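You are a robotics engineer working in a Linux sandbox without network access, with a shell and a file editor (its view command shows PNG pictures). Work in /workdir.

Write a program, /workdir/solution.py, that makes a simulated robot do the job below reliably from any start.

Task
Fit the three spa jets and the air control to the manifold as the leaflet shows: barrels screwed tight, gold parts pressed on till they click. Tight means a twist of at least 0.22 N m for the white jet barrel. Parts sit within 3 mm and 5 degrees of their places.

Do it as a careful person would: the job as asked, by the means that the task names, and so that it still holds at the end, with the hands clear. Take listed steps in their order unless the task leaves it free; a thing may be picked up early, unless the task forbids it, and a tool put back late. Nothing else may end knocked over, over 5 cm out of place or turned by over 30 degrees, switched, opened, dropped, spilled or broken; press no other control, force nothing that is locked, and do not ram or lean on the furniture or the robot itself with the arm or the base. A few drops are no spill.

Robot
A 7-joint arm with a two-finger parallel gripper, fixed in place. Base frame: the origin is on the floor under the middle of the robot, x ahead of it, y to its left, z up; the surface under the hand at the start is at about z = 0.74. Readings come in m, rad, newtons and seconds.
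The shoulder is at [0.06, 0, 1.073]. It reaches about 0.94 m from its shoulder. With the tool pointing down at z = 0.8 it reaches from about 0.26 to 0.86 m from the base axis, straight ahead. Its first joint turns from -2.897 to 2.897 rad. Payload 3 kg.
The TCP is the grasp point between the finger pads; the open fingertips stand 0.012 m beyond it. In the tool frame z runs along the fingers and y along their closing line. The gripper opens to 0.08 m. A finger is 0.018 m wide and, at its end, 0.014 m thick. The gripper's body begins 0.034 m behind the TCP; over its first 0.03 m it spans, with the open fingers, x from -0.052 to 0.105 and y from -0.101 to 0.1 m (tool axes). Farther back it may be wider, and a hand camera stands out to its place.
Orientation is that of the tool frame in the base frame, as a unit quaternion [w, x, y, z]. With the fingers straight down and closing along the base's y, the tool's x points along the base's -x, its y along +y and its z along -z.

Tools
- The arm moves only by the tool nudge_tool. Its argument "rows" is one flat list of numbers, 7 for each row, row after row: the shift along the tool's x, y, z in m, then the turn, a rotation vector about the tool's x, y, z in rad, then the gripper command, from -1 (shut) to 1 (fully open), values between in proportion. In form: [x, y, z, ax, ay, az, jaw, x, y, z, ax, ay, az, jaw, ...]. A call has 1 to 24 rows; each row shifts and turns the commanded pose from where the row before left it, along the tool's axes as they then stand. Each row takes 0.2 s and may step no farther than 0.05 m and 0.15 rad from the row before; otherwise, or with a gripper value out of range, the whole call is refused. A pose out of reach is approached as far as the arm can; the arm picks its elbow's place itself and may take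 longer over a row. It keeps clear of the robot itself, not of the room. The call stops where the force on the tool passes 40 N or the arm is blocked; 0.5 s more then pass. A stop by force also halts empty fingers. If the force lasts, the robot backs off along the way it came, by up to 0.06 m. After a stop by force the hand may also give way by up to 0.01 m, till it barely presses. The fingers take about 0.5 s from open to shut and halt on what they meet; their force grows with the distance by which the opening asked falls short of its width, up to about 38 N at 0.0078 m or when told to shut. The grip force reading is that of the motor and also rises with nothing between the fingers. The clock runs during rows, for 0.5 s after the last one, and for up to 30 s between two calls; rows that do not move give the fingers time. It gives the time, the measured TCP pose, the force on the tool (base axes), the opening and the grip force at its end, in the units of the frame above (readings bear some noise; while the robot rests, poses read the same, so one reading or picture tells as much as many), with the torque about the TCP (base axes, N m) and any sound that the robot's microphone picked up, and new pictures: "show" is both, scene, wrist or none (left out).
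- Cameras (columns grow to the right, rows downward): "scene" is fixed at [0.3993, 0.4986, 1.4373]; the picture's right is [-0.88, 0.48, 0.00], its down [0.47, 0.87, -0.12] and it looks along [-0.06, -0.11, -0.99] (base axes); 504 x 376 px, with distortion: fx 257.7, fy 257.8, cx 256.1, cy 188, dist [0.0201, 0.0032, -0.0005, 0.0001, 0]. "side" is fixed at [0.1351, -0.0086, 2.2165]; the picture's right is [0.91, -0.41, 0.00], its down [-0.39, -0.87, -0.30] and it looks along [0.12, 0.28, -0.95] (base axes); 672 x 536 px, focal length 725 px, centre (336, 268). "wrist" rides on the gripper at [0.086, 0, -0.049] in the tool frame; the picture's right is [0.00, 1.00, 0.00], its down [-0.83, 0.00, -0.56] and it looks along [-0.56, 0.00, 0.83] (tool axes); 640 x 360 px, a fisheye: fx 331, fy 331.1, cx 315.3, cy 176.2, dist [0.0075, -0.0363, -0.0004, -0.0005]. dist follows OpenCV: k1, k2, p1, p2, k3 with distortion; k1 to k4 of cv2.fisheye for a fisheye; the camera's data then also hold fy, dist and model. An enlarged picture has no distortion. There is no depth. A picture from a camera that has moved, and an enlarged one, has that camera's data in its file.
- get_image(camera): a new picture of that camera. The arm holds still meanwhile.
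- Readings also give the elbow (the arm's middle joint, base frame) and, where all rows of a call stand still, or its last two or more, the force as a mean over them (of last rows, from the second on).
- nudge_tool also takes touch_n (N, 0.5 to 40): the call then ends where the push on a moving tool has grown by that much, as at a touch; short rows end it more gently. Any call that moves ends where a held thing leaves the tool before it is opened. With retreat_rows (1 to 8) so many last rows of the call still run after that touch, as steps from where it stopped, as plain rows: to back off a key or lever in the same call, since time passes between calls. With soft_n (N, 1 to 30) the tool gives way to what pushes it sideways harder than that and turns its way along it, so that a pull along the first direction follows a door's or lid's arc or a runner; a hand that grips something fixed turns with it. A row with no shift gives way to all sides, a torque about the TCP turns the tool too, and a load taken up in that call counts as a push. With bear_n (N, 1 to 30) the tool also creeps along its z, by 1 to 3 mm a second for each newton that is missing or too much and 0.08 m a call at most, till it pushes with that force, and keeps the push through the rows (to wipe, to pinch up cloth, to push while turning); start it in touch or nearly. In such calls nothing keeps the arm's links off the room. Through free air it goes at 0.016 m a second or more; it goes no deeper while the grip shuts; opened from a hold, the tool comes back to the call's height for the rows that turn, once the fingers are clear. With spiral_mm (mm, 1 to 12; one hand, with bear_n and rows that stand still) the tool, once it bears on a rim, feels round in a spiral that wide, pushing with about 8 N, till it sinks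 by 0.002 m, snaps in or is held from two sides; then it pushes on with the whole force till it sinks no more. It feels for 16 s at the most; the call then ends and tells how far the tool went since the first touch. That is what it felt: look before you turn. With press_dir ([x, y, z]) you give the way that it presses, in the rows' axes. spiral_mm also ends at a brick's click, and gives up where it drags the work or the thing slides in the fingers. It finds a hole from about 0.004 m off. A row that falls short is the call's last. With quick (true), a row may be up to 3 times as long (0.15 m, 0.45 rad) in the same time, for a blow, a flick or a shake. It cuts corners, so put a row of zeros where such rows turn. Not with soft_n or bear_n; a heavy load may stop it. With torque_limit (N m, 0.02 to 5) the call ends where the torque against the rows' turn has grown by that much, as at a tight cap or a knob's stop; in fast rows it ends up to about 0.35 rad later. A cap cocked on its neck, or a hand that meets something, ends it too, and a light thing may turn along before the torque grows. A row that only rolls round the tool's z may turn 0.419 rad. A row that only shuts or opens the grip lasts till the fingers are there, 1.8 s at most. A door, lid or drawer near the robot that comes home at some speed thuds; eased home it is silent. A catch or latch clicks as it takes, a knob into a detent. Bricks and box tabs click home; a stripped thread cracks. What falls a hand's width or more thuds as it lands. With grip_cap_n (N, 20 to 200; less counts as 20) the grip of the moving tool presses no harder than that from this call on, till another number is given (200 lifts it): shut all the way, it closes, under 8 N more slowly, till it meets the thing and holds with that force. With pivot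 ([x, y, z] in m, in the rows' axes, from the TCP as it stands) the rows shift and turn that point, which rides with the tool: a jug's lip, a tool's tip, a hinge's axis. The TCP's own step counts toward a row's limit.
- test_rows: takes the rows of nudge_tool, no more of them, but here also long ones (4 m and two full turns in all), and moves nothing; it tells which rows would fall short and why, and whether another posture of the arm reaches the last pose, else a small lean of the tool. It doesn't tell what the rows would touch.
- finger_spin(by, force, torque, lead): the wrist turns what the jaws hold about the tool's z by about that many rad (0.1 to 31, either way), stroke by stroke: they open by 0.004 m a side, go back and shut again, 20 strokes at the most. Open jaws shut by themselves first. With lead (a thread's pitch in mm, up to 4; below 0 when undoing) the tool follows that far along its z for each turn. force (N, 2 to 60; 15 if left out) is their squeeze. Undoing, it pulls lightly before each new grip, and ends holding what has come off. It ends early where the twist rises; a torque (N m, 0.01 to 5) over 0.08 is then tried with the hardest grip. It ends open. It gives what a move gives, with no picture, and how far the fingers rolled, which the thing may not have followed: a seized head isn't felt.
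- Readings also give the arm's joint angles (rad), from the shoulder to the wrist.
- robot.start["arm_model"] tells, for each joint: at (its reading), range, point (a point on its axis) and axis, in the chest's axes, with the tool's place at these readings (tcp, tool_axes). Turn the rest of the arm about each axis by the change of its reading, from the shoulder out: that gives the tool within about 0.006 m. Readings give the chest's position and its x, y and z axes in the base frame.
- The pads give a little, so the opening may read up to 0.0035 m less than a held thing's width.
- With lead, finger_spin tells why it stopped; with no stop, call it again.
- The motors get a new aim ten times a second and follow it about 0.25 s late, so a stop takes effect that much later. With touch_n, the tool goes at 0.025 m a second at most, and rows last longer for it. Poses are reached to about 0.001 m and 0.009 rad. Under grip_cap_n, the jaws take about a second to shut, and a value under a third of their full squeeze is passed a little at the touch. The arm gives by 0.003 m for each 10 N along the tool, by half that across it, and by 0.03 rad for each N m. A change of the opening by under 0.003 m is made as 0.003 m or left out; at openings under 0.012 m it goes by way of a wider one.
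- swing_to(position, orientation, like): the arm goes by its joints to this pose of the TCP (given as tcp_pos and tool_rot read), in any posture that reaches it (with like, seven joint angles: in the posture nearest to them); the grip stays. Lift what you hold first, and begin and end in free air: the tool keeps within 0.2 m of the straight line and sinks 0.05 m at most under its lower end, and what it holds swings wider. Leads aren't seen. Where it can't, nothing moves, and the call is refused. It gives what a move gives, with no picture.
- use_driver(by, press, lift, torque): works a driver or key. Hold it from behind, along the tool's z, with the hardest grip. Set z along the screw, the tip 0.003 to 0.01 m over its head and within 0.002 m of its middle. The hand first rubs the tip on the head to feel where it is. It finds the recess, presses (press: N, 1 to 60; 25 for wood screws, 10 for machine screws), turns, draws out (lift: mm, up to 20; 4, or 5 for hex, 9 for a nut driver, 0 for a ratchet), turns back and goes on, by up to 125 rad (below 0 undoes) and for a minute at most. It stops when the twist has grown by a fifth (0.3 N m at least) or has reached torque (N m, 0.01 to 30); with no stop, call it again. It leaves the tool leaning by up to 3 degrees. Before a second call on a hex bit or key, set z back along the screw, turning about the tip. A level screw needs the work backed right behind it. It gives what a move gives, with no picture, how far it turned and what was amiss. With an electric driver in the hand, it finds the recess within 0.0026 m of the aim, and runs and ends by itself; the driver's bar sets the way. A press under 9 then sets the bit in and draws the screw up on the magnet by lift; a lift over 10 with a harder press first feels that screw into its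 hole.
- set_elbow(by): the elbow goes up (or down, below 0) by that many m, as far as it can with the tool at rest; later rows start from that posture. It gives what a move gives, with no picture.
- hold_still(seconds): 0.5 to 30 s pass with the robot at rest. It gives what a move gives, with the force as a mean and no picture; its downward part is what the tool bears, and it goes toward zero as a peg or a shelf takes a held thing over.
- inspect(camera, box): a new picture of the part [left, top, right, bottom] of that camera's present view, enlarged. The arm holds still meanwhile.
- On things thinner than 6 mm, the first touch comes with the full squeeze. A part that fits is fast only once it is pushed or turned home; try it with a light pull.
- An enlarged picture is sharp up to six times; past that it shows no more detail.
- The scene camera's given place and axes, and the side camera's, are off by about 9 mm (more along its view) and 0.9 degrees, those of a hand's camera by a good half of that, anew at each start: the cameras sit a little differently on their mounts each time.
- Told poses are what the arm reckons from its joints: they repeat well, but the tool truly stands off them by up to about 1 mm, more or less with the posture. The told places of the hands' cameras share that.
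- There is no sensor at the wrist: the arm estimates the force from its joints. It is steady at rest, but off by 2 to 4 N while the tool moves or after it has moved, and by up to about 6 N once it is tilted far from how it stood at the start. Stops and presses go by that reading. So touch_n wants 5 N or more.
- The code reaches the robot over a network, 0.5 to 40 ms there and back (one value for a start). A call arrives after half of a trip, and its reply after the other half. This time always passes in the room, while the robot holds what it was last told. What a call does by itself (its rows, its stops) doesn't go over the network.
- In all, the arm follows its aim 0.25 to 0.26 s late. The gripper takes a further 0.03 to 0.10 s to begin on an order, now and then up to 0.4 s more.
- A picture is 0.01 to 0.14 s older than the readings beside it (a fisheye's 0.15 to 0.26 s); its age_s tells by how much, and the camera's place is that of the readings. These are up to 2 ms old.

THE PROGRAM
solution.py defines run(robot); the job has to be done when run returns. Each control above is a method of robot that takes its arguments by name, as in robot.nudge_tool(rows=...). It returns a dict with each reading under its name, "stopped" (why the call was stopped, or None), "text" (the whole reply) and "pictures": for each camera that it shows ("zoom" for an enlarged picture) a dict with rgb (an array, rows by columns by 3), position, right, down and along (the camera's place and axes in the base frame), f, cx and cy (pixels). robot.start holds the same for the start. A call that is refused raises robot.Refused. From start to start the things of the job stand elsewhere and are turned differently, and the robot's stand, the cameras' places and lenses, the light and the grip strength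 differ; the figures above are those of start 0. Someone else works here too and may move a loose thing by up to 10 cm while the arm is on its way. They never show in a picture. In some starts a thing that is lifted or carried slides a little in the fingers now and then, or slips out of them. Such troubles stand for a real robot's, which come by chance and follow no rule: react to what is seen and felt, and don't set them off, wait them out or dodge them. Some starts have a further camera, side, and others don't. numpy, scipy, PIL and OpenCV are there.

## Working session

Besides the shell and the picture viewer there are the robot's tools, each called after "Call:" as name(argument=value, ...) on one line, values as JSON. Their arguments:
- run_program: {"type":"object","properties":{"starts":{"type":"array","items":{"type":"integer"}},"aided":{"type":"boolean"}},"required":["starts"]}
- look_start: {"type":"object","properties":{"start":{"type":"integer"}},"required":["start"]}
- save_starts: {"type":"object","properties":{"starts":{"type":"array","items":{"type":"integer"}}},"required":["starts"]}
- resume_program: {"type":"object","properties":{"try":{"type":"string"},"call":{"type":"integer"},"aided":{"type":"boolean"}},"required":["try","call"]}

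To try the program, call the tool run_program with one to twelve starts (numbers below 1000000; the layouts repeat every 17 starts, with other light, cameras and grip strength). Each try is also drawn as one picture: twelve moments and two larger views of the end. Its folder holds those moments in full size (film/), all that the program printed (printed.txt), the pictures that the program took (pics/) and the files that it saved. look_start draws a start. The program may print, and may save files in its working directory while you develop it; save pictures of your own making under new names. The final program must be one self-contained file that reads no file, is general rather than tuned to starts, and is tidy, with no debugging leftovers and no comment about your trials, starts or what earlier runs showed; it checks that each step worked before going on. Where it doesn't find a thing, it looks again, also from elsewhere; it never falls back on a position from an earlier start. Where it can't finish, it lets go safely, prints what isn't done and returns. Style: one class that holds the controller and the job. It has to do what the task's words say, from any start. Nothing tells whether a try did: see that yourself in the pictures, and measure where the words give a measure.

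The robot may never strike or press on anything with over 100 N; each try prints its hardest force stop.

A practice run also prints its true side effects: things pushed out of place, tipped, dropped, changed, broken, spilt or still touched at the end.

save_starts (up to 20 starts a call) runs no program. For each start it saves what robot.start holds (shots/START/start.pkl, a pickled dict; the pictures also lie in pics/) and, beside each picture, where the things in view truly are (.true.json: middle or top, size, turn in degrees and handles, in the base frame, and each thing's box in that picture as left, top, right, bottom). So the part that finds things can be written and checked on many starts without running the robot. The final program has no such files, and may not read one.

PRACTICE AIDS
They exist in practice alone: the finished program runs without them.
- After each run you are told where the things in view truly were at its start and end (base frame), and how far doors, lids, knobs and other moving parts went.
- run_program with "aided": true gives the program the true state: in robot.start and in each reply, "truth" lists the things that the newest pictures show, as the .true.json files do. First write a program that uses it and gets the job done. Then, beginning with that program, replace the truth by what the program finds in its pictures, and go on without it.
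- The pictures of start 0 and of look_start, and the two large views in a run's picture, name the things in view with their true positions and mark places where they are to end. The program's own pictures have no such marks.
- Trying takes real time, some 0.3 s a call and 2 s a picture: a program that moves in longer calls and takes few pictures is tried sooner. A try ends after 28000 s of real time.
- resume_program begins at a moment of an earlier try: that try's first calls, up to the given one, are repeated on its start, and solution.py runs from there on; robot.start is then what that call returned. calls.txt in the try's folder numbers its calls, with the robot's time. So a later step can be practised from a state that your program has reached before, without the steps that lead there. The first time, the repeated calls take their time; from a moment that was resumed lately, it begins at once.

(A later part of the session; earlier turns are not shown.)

```bash
cd /workdir; ls dev; wc -l dev/sol.py; diff dev/sol.py dev/sol_v5.py && echo same; cat dev/g2.py; cat dev/mk.sh
```

```text
__pycache__
ba.npy
base.py
c1.py
cal.pkl
drop.py
drop2.py
e1.py
e2.py
e3.py
e4.py
e5.py
e5lib.py
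e6.py
g1.py
g2.py
lg.sh
mk.sh
mont.py
off.py
p1.py
p2.py
p2b.py
ph.py
sol.py
sol_half.py
sol_mid.py
sol_v1.py
sol_v2.py
sol_v3.py
sol_v4.py
sol_v5.py
st.pkl
sum.py
t1.py
t10.py
t11.py
t12.py
t2.py
t20.py
t21.py
t22.py
t23.py
t3.log
t3.py
t4.py
t5.py
t6.py
t7.py
t8.py
t9.py
tail.py
v1.py
vz.py
x.py
1734 dev/sol.py
same


def run(robot):
    job = Dev(Spy(robot)); job.survey(); job.focus = job.ports[1]
    def gs(): return [t for t in job.robot.truth if 'gasket' in t['name']]
    def near(p): return min(gs(), key=lambda t: np.linalg.norm(np.array(t['centre']) - p))
    V = list(product(DEPTHS, LIFTS))
    k = int(abs(job.ports[0, 0]) * 1e4 + abs(job.strip[0][1]) * 1e4)
    things = sorted(job.candidates('gasket'), key=lambda t: t.foot[1])
    for thing in things:
        thing, picture = job.examine(thing)
        if thing is None: continue
        g = job.plan_grasp(thing, job.pose[3]); job.opening = g.opening
        for rep in range(REPS):
            job.travel(g.above); close = job.shoot(job.middle(thing), 0.045)
            t = near(job.middle(thing))
            if abs(t['centre'][2] - 0.760) > 0.0011 or t['tilt'] > 2: log('not seated', t['centre'], t['tilt']); break
            seen = job.find_again(thing, close)
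            thing.foot = job.refine([close], thing.shape, seen.foot, thing.axis, UPRIGHT, np.eye(3)).foot if rep else job.refine([close, picture], thing.shape, seen.foot, thing.axis, STANDING, np.eye(3)).foot
            k += 1; depth, name = V[k % len(V)]
            pose = np.r_[job.middle(thing)[:2], job.table + PEG_HEIGHT + 0.002 + 0.012 - depth * MM, g.pose[3], 0]
            job.move(job.raised(pose, 0.02), pose, touch_n=12); job.move(pose, speed=0.02)
            job.opening = SQUASH_GRIP
            if name == 'cap': job.send(job.still(), grip_cap_n=24)
            job.set_opening(SQUASH_GRIP); w0 = job.width
            steps, options = LIFTS[name]
            r = job.take_reading(job.robot.nudge_tool(rows=[v for s in steps + [0, 0] for v in (0, 0, -s * MM, 0, 0, 0, job.jaw())], **options))
            job.take_reading(job.robot.hold_still(seconds=0.5)); job.aim = job.pose[:3], job.rot
            job.shoot(job.pose[:3], 0.06); t = near(job.pose[:3]); off = (t['centre'] - job.pose[:3])
            log(f'TRIAL d={depth} {name} w0 {w0 * 1e3:.1f} w {job.width * 1e3:.1f} dz {1e3 * (job.pose[2] - pose[2]):.0f} tilt {t["tilt"]} hand {off @ job.rot * 1e3} slide {(off @ job.rot)[2] * 1e3 - 12 + depth:.1f}', 'stopped' * bool(r['stopped']), [x['centre'][2] for x in gs() if x is not t], f'#{job.robot.n} gf {job.robot.last["gripper_force"]}')
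            if 0.018 < job.width < 0.024:
                back = np.r_[pose[:2] - job.rot[:2, 0] * (off @ job.rot)[0], job.table + 0.0365, pose[3:]]
                job.move(job.raised(back, 0.003), speed=0.1); job.move(back, speed=0.02)
            else:
                job.move(job.raised(pose, 0.004 if job.width > 0.024 else 0.02), speed=0.05)
            job.opening = g.opening; job.send(job.still(), grip_cap_n=200)
        job.move(job.raised(job.pose, 0.04))
        job.note_things(job.shoot())


REPS = 8
DEPTHS = (8, 10)
LIFTS = {'q150': ([150], dict(quick=True)), 'press110': ([-4, 114], dict(quick=True)), 'cap': ([100], dict(quick=True))}
#!/bin/bash
cd /workdir; cat dev/sol.py dev/tail.py $1 > solution.py; python3 -m py_compile solution.py; python3 -m pyflakes solution.py 2>/dev/null
```

```bash
cd /workdir; sed -n 1,520p dev/sol.py
```

```text
"""Fits three spa jets and the air control to the manifold, guided by the wrist camera.

A pose is the array [x, y, z, yaw, pitch] of the TCP. At pitch 0 the fingers point down and the
wrist camera looks toward the yaw; a positive pitch raises the camera's side of the hand.
"""
from contextlib import suppress
from functools import partial
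from itertools import product
from types import SimpleNamespace as Record

import cv2
import numpy as np
from scipy.optimize import least_squares
from scipy.spatial.transform import Rotation

MM = 0.001
UP = np.array([0.0, 0.0, 1.0])

# Half sections in mm, as (radius, height over the foot, 1 where the edge shows as a crease).
SECTIONS = {
    "port": [(10.5, 0, 0), (15.05, 0, 1), (15.05, 18.6, 0), (14.1, 20.1, 1), (11.5, 20.1, 1),
             (10.5, 19.1, 1)],
    "gasket": [(15.5, 0, 0), (23, 0, 0), (23, 4, 1), (15.5, 4, 1)],
    "nozzle": [(4, 0, 1), (9.3, 0, 1), (10, 0.7, 0), (10, 11.7, 0), (13.5, 11.7, 0),
               (13.5, 14.7, 1), (7.5, 16.2, 0), (7.25, 28.8, 1), (4, 28.8, 1)],
    "barrel": [(15.5, 0, 1), (22.5, 0, 1), (22.5, 33.5, 0), (22.1, 35.4, 1), (19.1, 35.4, 0),
               (19.1, 44.6, 0), (18.1, 45.7, 1), (11.5, 45.7, 0), (10.5, 44.6, 1),
               (10.5, 33.7, 0), (15.5, 33.7, 0)],
    "spout": [(5.45, 0, 1), (8.8, 0, 1), (10, 1.2, 0), (10, 7, 0), (13.1, 8.1, 0), (14, 14.6, 0),
              (12.6, 19, 0), (7.5, 25.1, 0), (7.5, 33.1, 1), (5.45, 33.1, 1)],
    "ring": [(20.5, 0, 1), (28.6, 0, 1), (28.6, 13, 0), (26.1, 21.6, 1), (13.2, 25.4, 1),
             (13.3, 22.2, 0), (19.5, 10, 0)],
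    "spool": [(0, 0, 0), (9.3, 0, 1), (10, 0.8, 0), (10, 15.5, 0), (14, 15.5, 0), (14, 27.2, 1),
              (4, 27.2, 0), (4, 39, 0), (3, 40, 1), (0, 40, 0)],
    "cap": [(4.5, 0, 1), (18, 0, 1), (20.1, 2.5, 0), (20.1, 14.5, 0), (17.1, 22, 1), (0, 23, 0),
            (0, 13, 0), (4.5, 13, 0)],
}
# Per part: its colour, then in mm: the width gripped, the TCP's height over the foot in that
# grip, the height of the widest place, and the foot's height over the plate when it is home.
PARTS = {
    "gasket": ("black", 46, 3, 2, 0),
    "nozzle": ("blue", 15, 29.5, 13, 8.2),
    "barrel": ("pale", 45, 28, 22, 4),
    "spout": ("pale", 15, 37.5, 14.6, 42),
    "ring": ("gold", 57, 14.5, 7, 40),
    "spool": ("red", 28, 29.5, 21, 4.6),
    "cap": ("gold", 40, 15, 8, 32),
}
JETS, AIR = (1, 2, 3), 0
STEPS = [(kind, port) for kind in ("gasket", "nozzle", "barrel", "spout", "ring") for port in JETS]
STEPS += [("spool", AIR), ("cap", AIR)]

TABLE_GUESS = 0.74
PLATE_HEIGHT, PLATE_HALF, PORT_PITCH = 0.062, (0.168, 0.046), 0.082
# The manifold's plate, pipe, tabs and legs: (way along, half length, half width, top, bottom).
MANIFOLD = [(0, *PLATE_HALF, PLATE_HEIGHT, 0.057), (0, 0.15, 0.018, 0.057, 0.008), (0, 0.198, 0.014, 0.008, 0),
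            (-0.157, 0.008, 0.039, 0.057, 0), (0.157, 0.008, 0.039, 0.057, 0)]
STRIP_HEIGHT, PEG_HEIGHT, PEG_PITCH = 0.008, 0.018, 0.08
LEAFLET_HALF, LEAFLET_DEPTH, LEAFLET_HEIGHT, LEAFLET_LEAN = 0.213, 0.195, 0.29, 0.577
THREAD_PITCH, THREAD_TRAVEL, TIGHT = 2.0, 0.006, 0.32
# A gasket's width when squashed from outside, and the opening that squashes it.
GASKET_SQUASHED, SQUASH_GRIP = 0.022, 0.0125
# Its wall's width between flat pads, the opening that holds it lightly, and that grip's way off its middle.
WALL_WIDTH, WALL_GRIP, WALL_OFFSET = 0.0104, 0.006, 0.0178
# The share of a part's edges that must show: upright on the table, in any attitude, and in the fingers or on a port.
SURE, STUDIED, SEATED = 0.55, 0.5, 0.62
ATTEMPTS = 12
# How freely a part may shift (m) along and turn (rad) about three axes to meet a picture's edges.
UPRIGHT = (0.01, 0.01, 1e-5, 1e-5, 1e-5, 1e-5)
STANDING = (0.01, 0.01, 0.001, 1e-5, 1e-5, 1e-5)
LOOSE = (0.01, 0.01, 0.005, 0.2, 0.2, 0.2)
IN_HAND = (0.002, 0.0005, 0.004, 0.01, 0.1, 1e-5)
ON_PORT = (0.0007, 0.0007, 0.01, 0.03, 0.03, 1e-5)
FITTING_LEAN, SETTING_PITCH = 0.42, (-0.5, 0.88)

# The hand in tool axes, as boxes (x0, x1, y0, y1, z0, z1) in mm; a finger's y is from its pad.
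FINGER = [(-9, 9, 0, 14, -2, 12), (-10, 10, 0, 20, -12, -2), (-11, 11, 0, 26, -34, -12)]
BODY = [(-21, 21, -101, 101, -45, -34), (-30, 30, -101, 101, -100, -45),
        (-52, -30, -32, 32, -81, -45), (30, 73, -14, 14, -83, -58), (73, 108, -14, 14, -83, -50),
        (-48, 48, -48, 48, -230, -100)]
SHOULDER = np.array([0.06, 0.0, 1.073])
UPPER_ARM, FOREARM, FOREARM_KINK = 0.3266, 0.3928, 0.2116
# Limits for the wrist's way from the shoulder, the last joint's angle and the TCP's way from the base axis.
ARM_SPAN, ROLL_RANGE, NEAREST = (0.23, 0.712), (-3.4, 1.8), 0.29
VIEW_LIMIT = 0.3


class Setback(Exception):
    """An attempt went wrong in a way that a new attempt may mend."""


class Unfinished(Exception):
    """The job can't go on."""


class SpaJetFitter:
    """The controller and the job."""

    def __init__(self, robot):
        self.robot = robot
        self.heard = ""
        self.take_reading(robot.start)
        self.aim = self.pose[:3], self.rot
        self.opening = 0.08
        self.held = None
        wrist = robot.start["pictures"]["wrist"]
        axes = np.array([wrist["right"], wrist["down"], wrist["along"]]).T
        self.lens = Record(axes=self.rot.T @ axes, f=wrist["f"], size=wrist["rgb"].shape[1::-1],
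                           centre=np.array([wrist["cx"], wrist["cy"]]))
        self.mount = np.r_[(wrist["position"] - self.pose[:3]) @ axes, 0, 0, 0]
        self.finger, self.body = self.box_points(FINGER), self.box_points(BODY)
        self.ball = self.unit(np.array(list(product((-1.0, 0, 1), (-1, 0, 1), (-1, 0)))))
        self.shapes = {kind: self.make_shape(kind) for kind in SECTIONS}
        self.table = TABLE_GUESS
        self.heading = 0.0
        self.ports = self.leaflet = self.strip = self.table_edge = None
        self.table_hue = self.white_hue = None
        self.things, self.fitted = [], []
        self.astray = None  # where a part was last felt before it went its own way
        self.focus = None  # round where the next part is looked for
        self.looks = None  # the looks still to be taken in the search for a part
        self.phantoms = []  # the places where a close look showed no part
        self.snags = []  # the places of parts that gave trouble in this step
        self.bumps = []  # the poses that the arm couldn't get to in this step
        self.upset = set()  # the kinds of which a part may not be upright

    # ---------------------------------------------------------------- geometry

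    @staticmethod
    def unit(vector):
        return vector / (np.linalg.norm(vector, axis=-1, keepdims=True) + 1e-12)

    @staticmethod
    def level(angle):
        """The horizontal unit vector at this heading."""
        return np.array([np.cos(angle), np.sin(angle), 0.0])

    @staticmethod
    def orient(yaw, pitch):
        c, s, cp, sp = np.cos(yaw), np.sin(yaw), np.cos(pitch), np.sin(pitch)
        return np.array([[-c * cp, -s, -c * sp], [-s * cp, c, -s * sp], [sp, 0, -cp]])

    @staticmethod
    def wrap(angle, near):
        """The same angle, counted within half a turn of another."""
        return near + (angle - near + np.pi) % (2 * np.pi) - np.pi

    @staticmethod
    def azimuth(point):
        return np.arctan2(point[1], point[0] - SHOULDER[0])

    @staticmethod
    def box_points(boxes):
        """Points spread over the faces of these boxes."""
        clouds = []
        for box in boxes:
            low, high = np.array(box[::2]), np.array(box[1::2])
            step = 10 if high[2] > -60 else 24
            ticks = [np.linspace(a, b, int(np.ceil((b - a) / step)) + 1) for a, b in zip(low, high)]
            cloud = np.array(list(product(*ticks)))
            clouds.append(cloud[((cloud == low) | (cloud == high)).any(1)])
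        return np.vstack(clouds) * MM

    def frame(self, axis):
        """Three rows of a frame whose last row is this axis."""
        side = self.unit(np.cross(np.eye(3)[np.abs(axis).argmin()], axis))
        return np.array([side, np.cross(axis, side), axis])

    @staticmethod
    def raster(layers):
        """A map, in cells of 0.1 mm, of the inside of sections given as (kind, lift in m)."""
        solid = np.zeros((850, 400), np.uint8)
        for kind, lift in layers:
            section = np.array(SECTIONS[kind])[:, :2] + [0, 5 + lift / MM]
            cv2.fillPoly(solid, [np.round(section * 10).astype(np.int32)], 1)
        solid[[0, -1]] = 0
        return cv2.erode(solid, np.ones((5, 5), np.uint8))

    @staticmethod
    def within(solid, points):
        """Which points, given from the foot of an upright section, lie inside its map."""
        row, column = points[..., 2] * 1e4 + 50.5, np.hypot(points[..., 0], points[..., 1]) * 1e4 + 0.5
        return solid[np.clip(row.astype(int), 0, len(solid) - 1), np.minimum(column.astype(int), 399)] > 0

    def make_shape(self, kind):
        section = np.array(SECTIONS[kind], float)
        shape = Record(kind=kind, section=section[:, :2] * MM, crease=section[:, 2] > 0,
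                       solid=self.raster([(kind, 0)]))
        shape.radius, shape.height = shape.section.max(0)
        shape.tipping = np.arctan2(shape.section[shape.section[:, 1] == 0, 0].max(), 0.48 * shape.height)
        if kind in PARTS:
            shape.colour = PARTS[kind][0]
            shape.width, shape.grip, shape.waist, shape.seat = np.array(PARTS[kind][1:]) * MM
        return shape

    @staticmethod
    def underside(shape, axis):
        """How far a part with this axis reaches below the middle of its foot."""
        radius, height = shape.section.T
        return np.max(radius * np.hypot(*axis[:2]) - height * axis[2])

    def skin(self, shape, foot, axis):
        """Points on a part, in circles through the corners of its section."""
        turn = np.linspace(0, 2 * np.pi, 24, endpoint=False)
        circles = [np.c_[r * np.cos(turn), r * np.sin(turn), np.full(24, z)] for r, z in shape.section]
        return foot + np.vstack(circles) @ self.frame(axis)

    def rest_tilts(self, shape):
        """The tilts at which a part can lie still on a level surface."""
        both = np.vstack([shape.section, shape.section * [-1, 1]]).astype(np.float32)
        hull = cv2.convexHull(both)[:, 0]
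        sides = np.roll(hull, -1, 0) - hull
        middle = np.array([0, 0.48 * shape.height])
        share = ((middle - hull) * sides).sum(1) / (sides ** 2).sum(1)
        tilts = np.abs(np.arctan2(sides[:, 1], sides[:, 0]))
        long = np.linalg.norm(sides, axis=1) > 3.5 * MM
        return np.unique(np.round(tilts[long & (np.abs(share - 0.5) < 1.0)], 3))

    def manifold_point(self, along, ahead=0.0, height=0.0):
        """A point by its way toward the jets' end, toward the labels' side and over the table."""
        middle = np.r_[self.ports.mean(0)[:2], self.table + height]
        return middle + along * self.level(self.heading) + ahead * self.level(self.heading + np.pi / 2)

    # ---------------------------------------------------------------- clearance

    def stack_blocks(self):
        """The ports and what is fitted to them, as blocks.

        A block is a rounded upright box: (x, y, heading, half length, half width, rounding, top, bottom).
        """
        plate = self.ports[0, 2]
        return [(*self.ports[port, :2], 0, 0, 0, shape.radius, plate + seat + shape.height, plate)
                for port in range(4) for shape, seat in self.stack(port)]

    def manifold_blocks(self):
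        return [(*self.manifold_point(along)[:2], self.heading, length, width, 0, self.table + top, self.table + bottom)
                for along, length, width, top, bottom in MANIFOLD]

    def strip_blocks(self):
        """The gaskets' strip and its pegs."""
        if self.strip is None:
            return []
        middle, heading = self.strip
        pegs = [(*peg[:2], 0, 0, 0, radius, peg[2] + top, 0)
                for peg in self.pegs() for radius, top in ((0.018, 0), (0.0145, 0.005))]
        return [(*middle[:2], heading, 0.112, 0.032, 0, self.table + STRIP_HEIGHT, 0)] + pegs

    def leaflet_blocks(self):
        """The leaning leaflet and its stand, as a flight of steps."""
        if self.leaflet is None:
            return []
        foot, heading = self.leaflet
        heights = np.linspace(0, LEAFLET_HEIGHT, 16)
        blocks = []
        for low, high in zip(heights, heights[1:]):
            front = low * LEAFLET_LEAN
            middle = foot + (front + LEAFLET_DEPTH) / 2 * self.level(heading - np.pi / 2)
            blocks.append((*middle[:2], heading, LEAFLET_HALF, (LEAFLET_DEPTH - front) / 2, 0.006,
                           self.table + high, self.table))
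        return blocks

    def obstacles(self, without=()):
        """All that the hand must keep off; until the table is mapped, all below the leaflet's top."""
        if self.table_edge is None:
            return np.array([(0, 0, 0, 2, 2, 0, self.table + LEAFLET_HEIGHT, 0)])
        blocks = self.stack_blocks() + self.manifold_blocks() + self.strip_blocks() + self.leaflet_blocks()
        blocks += [self.block(thing) for thing in self.things if all(thing is not other for other in without)]
        return np.array(blocks)

    def block(self, thing):
        """The block that holds a loose part."""
        shape = thing.shape
        spread = shape.radius if thing.sure and thing.axis[2] > 0.99 else (
            np.hypot(shape.radius, shape.height / 2) + (0 if thing.sure else 0.004))
        return *self.middle(thing)[:2], 0, 0, 0, spread, thing.foot[2] + self.underside(shape, -thing.axis), 0

    @staticmethod
    def middle(thing):
        return thing.foot + thing.axis * thing.shape.height / 2

    @staticmethod
    def gaps(points, blocks):
        """The horizontal distance from each point to each block, below 0 inside it."""
        dx, dy = points[:, :1] - blocks[:, 0], points[:, 1:2] - blocks[:, 1]
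        c, s = np.cos(blocks[:, 2]), np.sin(blocks[:, 2])
        beyond = np.abs([dx * c + dy * s, dy * c - dx * s]) - blocks.T[3:5, None]
        return np.hypot(*np.maximum(beyond, 0)) + np.minimum(beyond.max(0), 0) - blocks[:, 5]

    def beneath(self, point, blocks):
        """Which blocks stand under a point or round it."""
        return (self.gaps(point[None], blocks)[0] <= 0) & (blocks[:, 7] < point[2])

    def in_manifold(self, points):
        """Which points lie inside the manifold or a part that is fitted to it."""
        blocks, heights = np.array(self.manifold_blocks()), points[:, 2:]
        inside = ((self.gaps(points, blocks) <= 0) & (heights < blocks[:, 6] - MM) & (heights > blocks[:, 7])).any(1)
        for port, place in enumerate(self.ports):
            inside |= self.within(self.raster([(shape.kind, seat) for shape, seat in self.stack(port)]), points - place)
        return inside

    def wrist(self, pose):
        """Where the arm's wrist joint stands for this pose."""
        along = self.orient(*pose[3:])[:, 2]
        inward = -self.level(self.azimuth(pose))
        return pose[:3] - 0.207 * along + 0.088 * self.unit(inward - along * (inward @ along))

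    def posture(self, pose):
        """With the elbow up: the arm's span, the last joint's angle, and whether the tilt would wind the arm up."""
        wrist, along = self.wrist(pose), self.orient(*pose[3:])[:, 2]
        span, azimuth = np.linalg.norm(wrist - SHOULDER), self.azimuth(wrist)
        corner = np.arccos(np.clip((FOREARM ** 2 + span ** 2 - UPPER_ARM ** 2) / (2 * FOREARM * span), -1, 1))
        slope = np.arcsin((wrist - SHOULDER)[2] / span) - corner - FOREARM_KINK
        bend = slope - np.arctan2(along[2], along @ self.level(azimuth))
        twist = np.arctan2(along @ self.level(azimuth - np.pi / 2), np.sin(max(bend, 0.2)))
        return span, azimuth - pose[3] + twist * np.cos(bend), abs(pose[4]) > 0.13 and (bend < 0.2 or abs(twist) > 1.05)

    def reachable(self, pose):
        span, roll, _ = self.posture(pose)
        return (ARM_SPAN[0] < span < ARM_SPAN[1] and ROLL_RANGE[0] < roll < ROLL_RANGE[1] and np.hypot(*pose[:2]) > NEAREST
                and not any((np.abs(pose - bump) < [0.05, 0.05, 0.03, 0.4, 0.2]).all() for bump in self.bumps))

    def handy(self, pose):
        return self.reachable(pose) and not self.posture(pose)[2]

    def within_reach(self, pose):
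        """The pose, tilted less, drawn in or pushed out as far as the arm needs."""
        for _ in range(8):
            span, _, twisted = self.posture(pose)
            outward = max(NEAREST - np.hypot(*pose[:2]), ARM_SPAN[0] - span, -0.005) + 0.005
            outward -= 1.2 * max(span - ARM_SPAN[1], 0)
            if abs(outward) < MM and not twisted:
                break
            pose = pose + np.r_[outward * self.level(self.azimuth(pose)), 0, -0.25 * pose[4] * twisted]
        return pose

    def hand(self, pose, opening):
        """Points on the hand, the wrist and the forearm, which bulges to its left, at this pose."""
        finger, rot, wrist = self.finger + [0, opening / 2, 0], self.orient(*pose[3:]), self.wrist(pose)
        left = self.level(self.azimuth(wrist) + np.pi / 2)
        bulge = wrist + 0.07 * self.unit(left - rot[:, 2] * (left @ rot[:, 2]))
        arm = [radius * self.ball + end + share * (SHOULDER - wrist)
               for end, radius in ((wrist, 0.068), (bulge, 0.06)) for share in (0, 0.1, 0.2, 0.3)]
        return np.vstack([np.vstack([finger, finger * [1, -1, 1], self.body]) @ rot.T + pose[:3], *arm])

    def clearance(self, pose, opening, blocks):
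        """The hand's least distance from the blocks; room overhead counts threefold."""
        points = self.hand(pose, opening)
        if min(points[:, 2].min(), points[2 * len(self.finger):, 2].min() - 0.004) < self.table + 0.5 * MM:
            return -1.0
        blocks = blocks[self.gaps(points[::7], blocks).min(0) < 0.12]
        points = points[points[:, 2] < blocks[:, 6].max(initial=0) + 0.02]
        over = np.maximum(3 * (points[:, 2:] - blocks[:, 6]), blocks[:, 7] - points[:, 2:])
        return np.maximum(self.gaps(points, blocks), over).min(initial=0.06)

    def safe_height(self, pose, blocks, margin):
        """The least TCP height at this place that keeps the hand and its load clear."""
        points = self.hand(pose, self.opening)
        if self.held is not None:
            rot, held = self.orient(*pose[3:]), self.held
            points = np.vstack([points, self.skin(held.shape, pose[:3] + rot @ held.foot, rot @ held.axis)])
        blocks = blocks[self.gaps(points[::7], blocks).min(0) < 0.12]
        tops = np.where(self.gaps(points, blocks) < margin, blocks[:, 6], 0).max(1, initial=self.table)
        return pose[2] + (tops - points[:, 2]).max() + margin

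    # ---------------------------------------------------------------- motion

    def take_reading(self, reply):
        w, x, y, z = reply["tool_rot"]
        self.rot = Rotation.from_quat([x, y, z, w]).as_matrix()
        position = np.array(reply["tcp_pos"])
        yaw = self.wrap(np.arctan2(-self.rot[0, 1], self.rot[1, 1]),
                        self.azimuth(position) - reply["joint angles"][6])
        self.pose = np.r_[position, yaw, np.arctan2(self.rot[2, 0], -self.rot[2, 2])]
        self.width = reply["grip_width"]
        self.wound_up = abs(reply["joint angles"][2]) > 1.9 or "out of reach" in reply["text"]
        self.heard += " ".join(line for line in reply["text"].splitlines() if line.startswith("heard"))
        return reply

    def rows(self, legs, speed):
        """The rows that lead from the commanded pose along each leg, a pose or a chain of poses."""
        (position, rot), jaw = self.aim, self.jaw()
        last = np.r_[position, self.pose[3:]]
        skew = Rotation.from_matrix(rot.T @ self.orient(*last[3:])).as_rotvec()
        count = int(np.linalg.norm(skew) / 0.13 + 0.88)
        rows = [[0, 0, 0, *skew / count, jaw] for _ in range(count)]
        rot = self.orient(*last[3:]) if count else rot
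        for leg in legs:
            chain = np.vstack([last, leg])
            steps = np.diff(chain, axis=0)
            ticks = np.r_[0, np.cumsum(np.maximum(np.linalg.norm(steps[:, :3], axis=1) / (0.2 * speed),
                                                  np.linalg.norm(steps[:, 3:], axis=1) / 0.13) + 1e-9)]
            for tick in np.linspace(0, ticks[-1], int(ticks[-1]) + 2)[1:]:
                last = np.array([np.interp(tick, ticks, column) for column in chain.T])
                turned = self.orient(*last[3:])
                rows.append([*(last[:3] - position) @ rot, *Rotation.from_matrix(rot.T @ turned).as_rotvec(), jaw])
                position, rot = last[:3], turned
        return rows

    def send(self, rows, **options):
        """Runs rows; tells why they were stopped, if they were."""
        for first in range(0, len(rows), 24):
            reply = self.take_reading(
                self.robot.nudge_tool(rows=np.ravel(rows[first:first + 24]).tolist(), **options))
            if reply["stopped"] or "short" in reply["text"]:
                self.aim = self.pose[:3], self.rot
                stopped = reply["stopped"] or "a row fell short"
                if "left the tool" in stopped:
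                    self.take_reading(self.robot.hold_still(seconds=0.5))
                self.check_grip()
                return stopped
            self.check_grip()
        return None

    def gripping(self):
        """Whether something keeps the fingers from closing as far as they were told."""
        return self.width > self.opening + 0.0013

    def check_grip(self):
        if self.held is not None and not self.gripping():
            kind, self.held, self.astray = self.held.shape.kind, None, self.pose[:3].copy()
            raise Setback(f"the {kind} slipped out of the fingers")

    def jaw(self):
        return self.opening / 0.04 - 1

    def still(self, count=1):
        return [[0, 0, 0, 0, 0, 0, self.jaw()]] * count

    def move(self, *legs, speed=0.24, **options):
        """Follows the legs; tells whether the hand arrived."""
        stopped = self.send(self.rows(legs, speed) + self.still(0 if options else 2), **options)
        goal = np.atleast_2d(legs[-1])[-1]
        rot = self.orient(*goal[3:])
        miss, twist = self.pose[:3] - goal[:3], Rotation.from_matrix(self.rot @ rot.T).as_rotvec()
        arrived = not stopped and np.linalg.norm(miss) < 4 * MM and np.linalg.norm(twist) < 0.04
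        self.aim = self.pose[:3], self.rot
        if arrived:
            self.aim = goal[:3] + 0.3 * miss, Rotation.from_rotvec(0.3 * twist).as_matrix() @ rot
        return arrived

    def set_opening(self, opening):
        self.opening = float(np.clip(opening, 0, 0.08))
        for _ in range(3):
            if not self.send(self.still()):
                break

    @staticmethod
    def raised(pose, by):
        return pose + [0, 0, by, 0, 0]

    def over(self, floor, pose):
        """The pose, raised if the fingertips would come within a millimetre of this height."""
        tips = pose[2] - 0.012 * np.cos(pose[4]) - 0.009 * abs(np.sin(pose[4]))
        return self.raised(pose, max(floor + MM - tips, 0))

    def route(self, goal, lift=0.0):
        """The lowest short way to the goal, raised by the lift, as legs: straight up, across, straight down."""
        blocks = self.obstacles()
        start, best = self.pose, None
        for detour in (0.0, 0.08, 0.16):
            length = np.linalg.norm((goal - start)[:2])
            count = int(max(length / 0.02, np.linalg.norm((goal - start)[3:]) / 0.12)) + 2
            share = np.linspace(0, 1, count)[:, None]
            way = start + share * (goal - start)
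            way[:, :3] += detour * np.minimum(4 * np.minimum(share, 1 - share), 1) * self.level(
                self.heading + np.pi / 2)
            way[:, 2] = min(start[2], goal[2])
            for _ in range(2):
                way[1:-1] = np.array([self.within_reach(pose) for pose in way])[1:-1]
                need = np.array([max(self.safe_height(pose, blocks, 0.02), pose[2]) for pose in way])
                need[[0, -1]] = np.maximum(need[[0, -1]], [start[2], goal[2]])
                steps = np.diff(way, axis=0)
                run = np.r_[0, np.cumsum(np.maximum(np.hypot(*steps.T[:2]), 0.15 * np.hypot(*steps.T[3:])))]
                way[:, 2] = (need - 1.2 * np.abs(run - run[:, None])).max(1)
                if all(map(self.handy, way[1:-1])):
                    break
            excess = way[:, 2].max() - max(start[2], goal[2])
            cost = run[-1] + 4 * excess
            if best is None or cost < best[0]:
                best = cost, way
            if excess < 0.05:
                break
        way = self.raised(best[1], lift)
        return way[0], way, goal

    def unwind(self):
        """Lifts the hand over everything and swings the arm back into its plain posture, elbow up."""
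        height = self.table + LEAFLET_HEIGHT + 0.07
        self.move(self.raised(self.pose, max(height - self.pose[2], 0)))
        azimuth = self.azimuth(self.pose)
        roll = np.clip(azimuth - self.pose[3], -2.5, 1.0)
        position = np.r_[(SHOULDER + 0.48 * self.level(azimuth))[:2], height]
        orientation = np.roll(Rotation.from_matrix(self.orient(azimuth - roll, 0)).as_quat(), 1)
        self.take_reading(self.robot.swing_to(position=position.tolist(), orientation=orientation.tolist(),
                                              like=[float(azimuth), -0.2, 0, 2.25, 0, 1.1, float(roll)]))
        self.aim = self.pose[:3], self.rot
        self.check_grip()

    def travel(self, goal):
        """Goes to a pose; if it is stopped on its way, it tries a higher one."""
        for lift in (0, 0.03, 0.06):
            if self.wound_up:
                self.unwind()
            if self.move(*self.route(goal, lift), speed=0.24 if self.held is None else 0.11):
                return
        self.bumps.append(goal)
        self.move(self.raised(self.pose, 0.05), touch_n=15)
        raise Setback("the hand didn't get to its place")

    # ---------------------------------------------------------------- pictures

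    def camera(self, picture, mount=None):
        """The place and axes of the camera that took the picture."""
        if picture.tcp is None:
            return picture.eye, picture.axes
        mount = self.mount if mount is None else mount
        return (picture.tcp + picture.axes @ mount[:3],
                picture.axes @ Rotation.from_rotvec(mount[3:]).as_matrix())

    def project(self, picture, points, mount=None):
```

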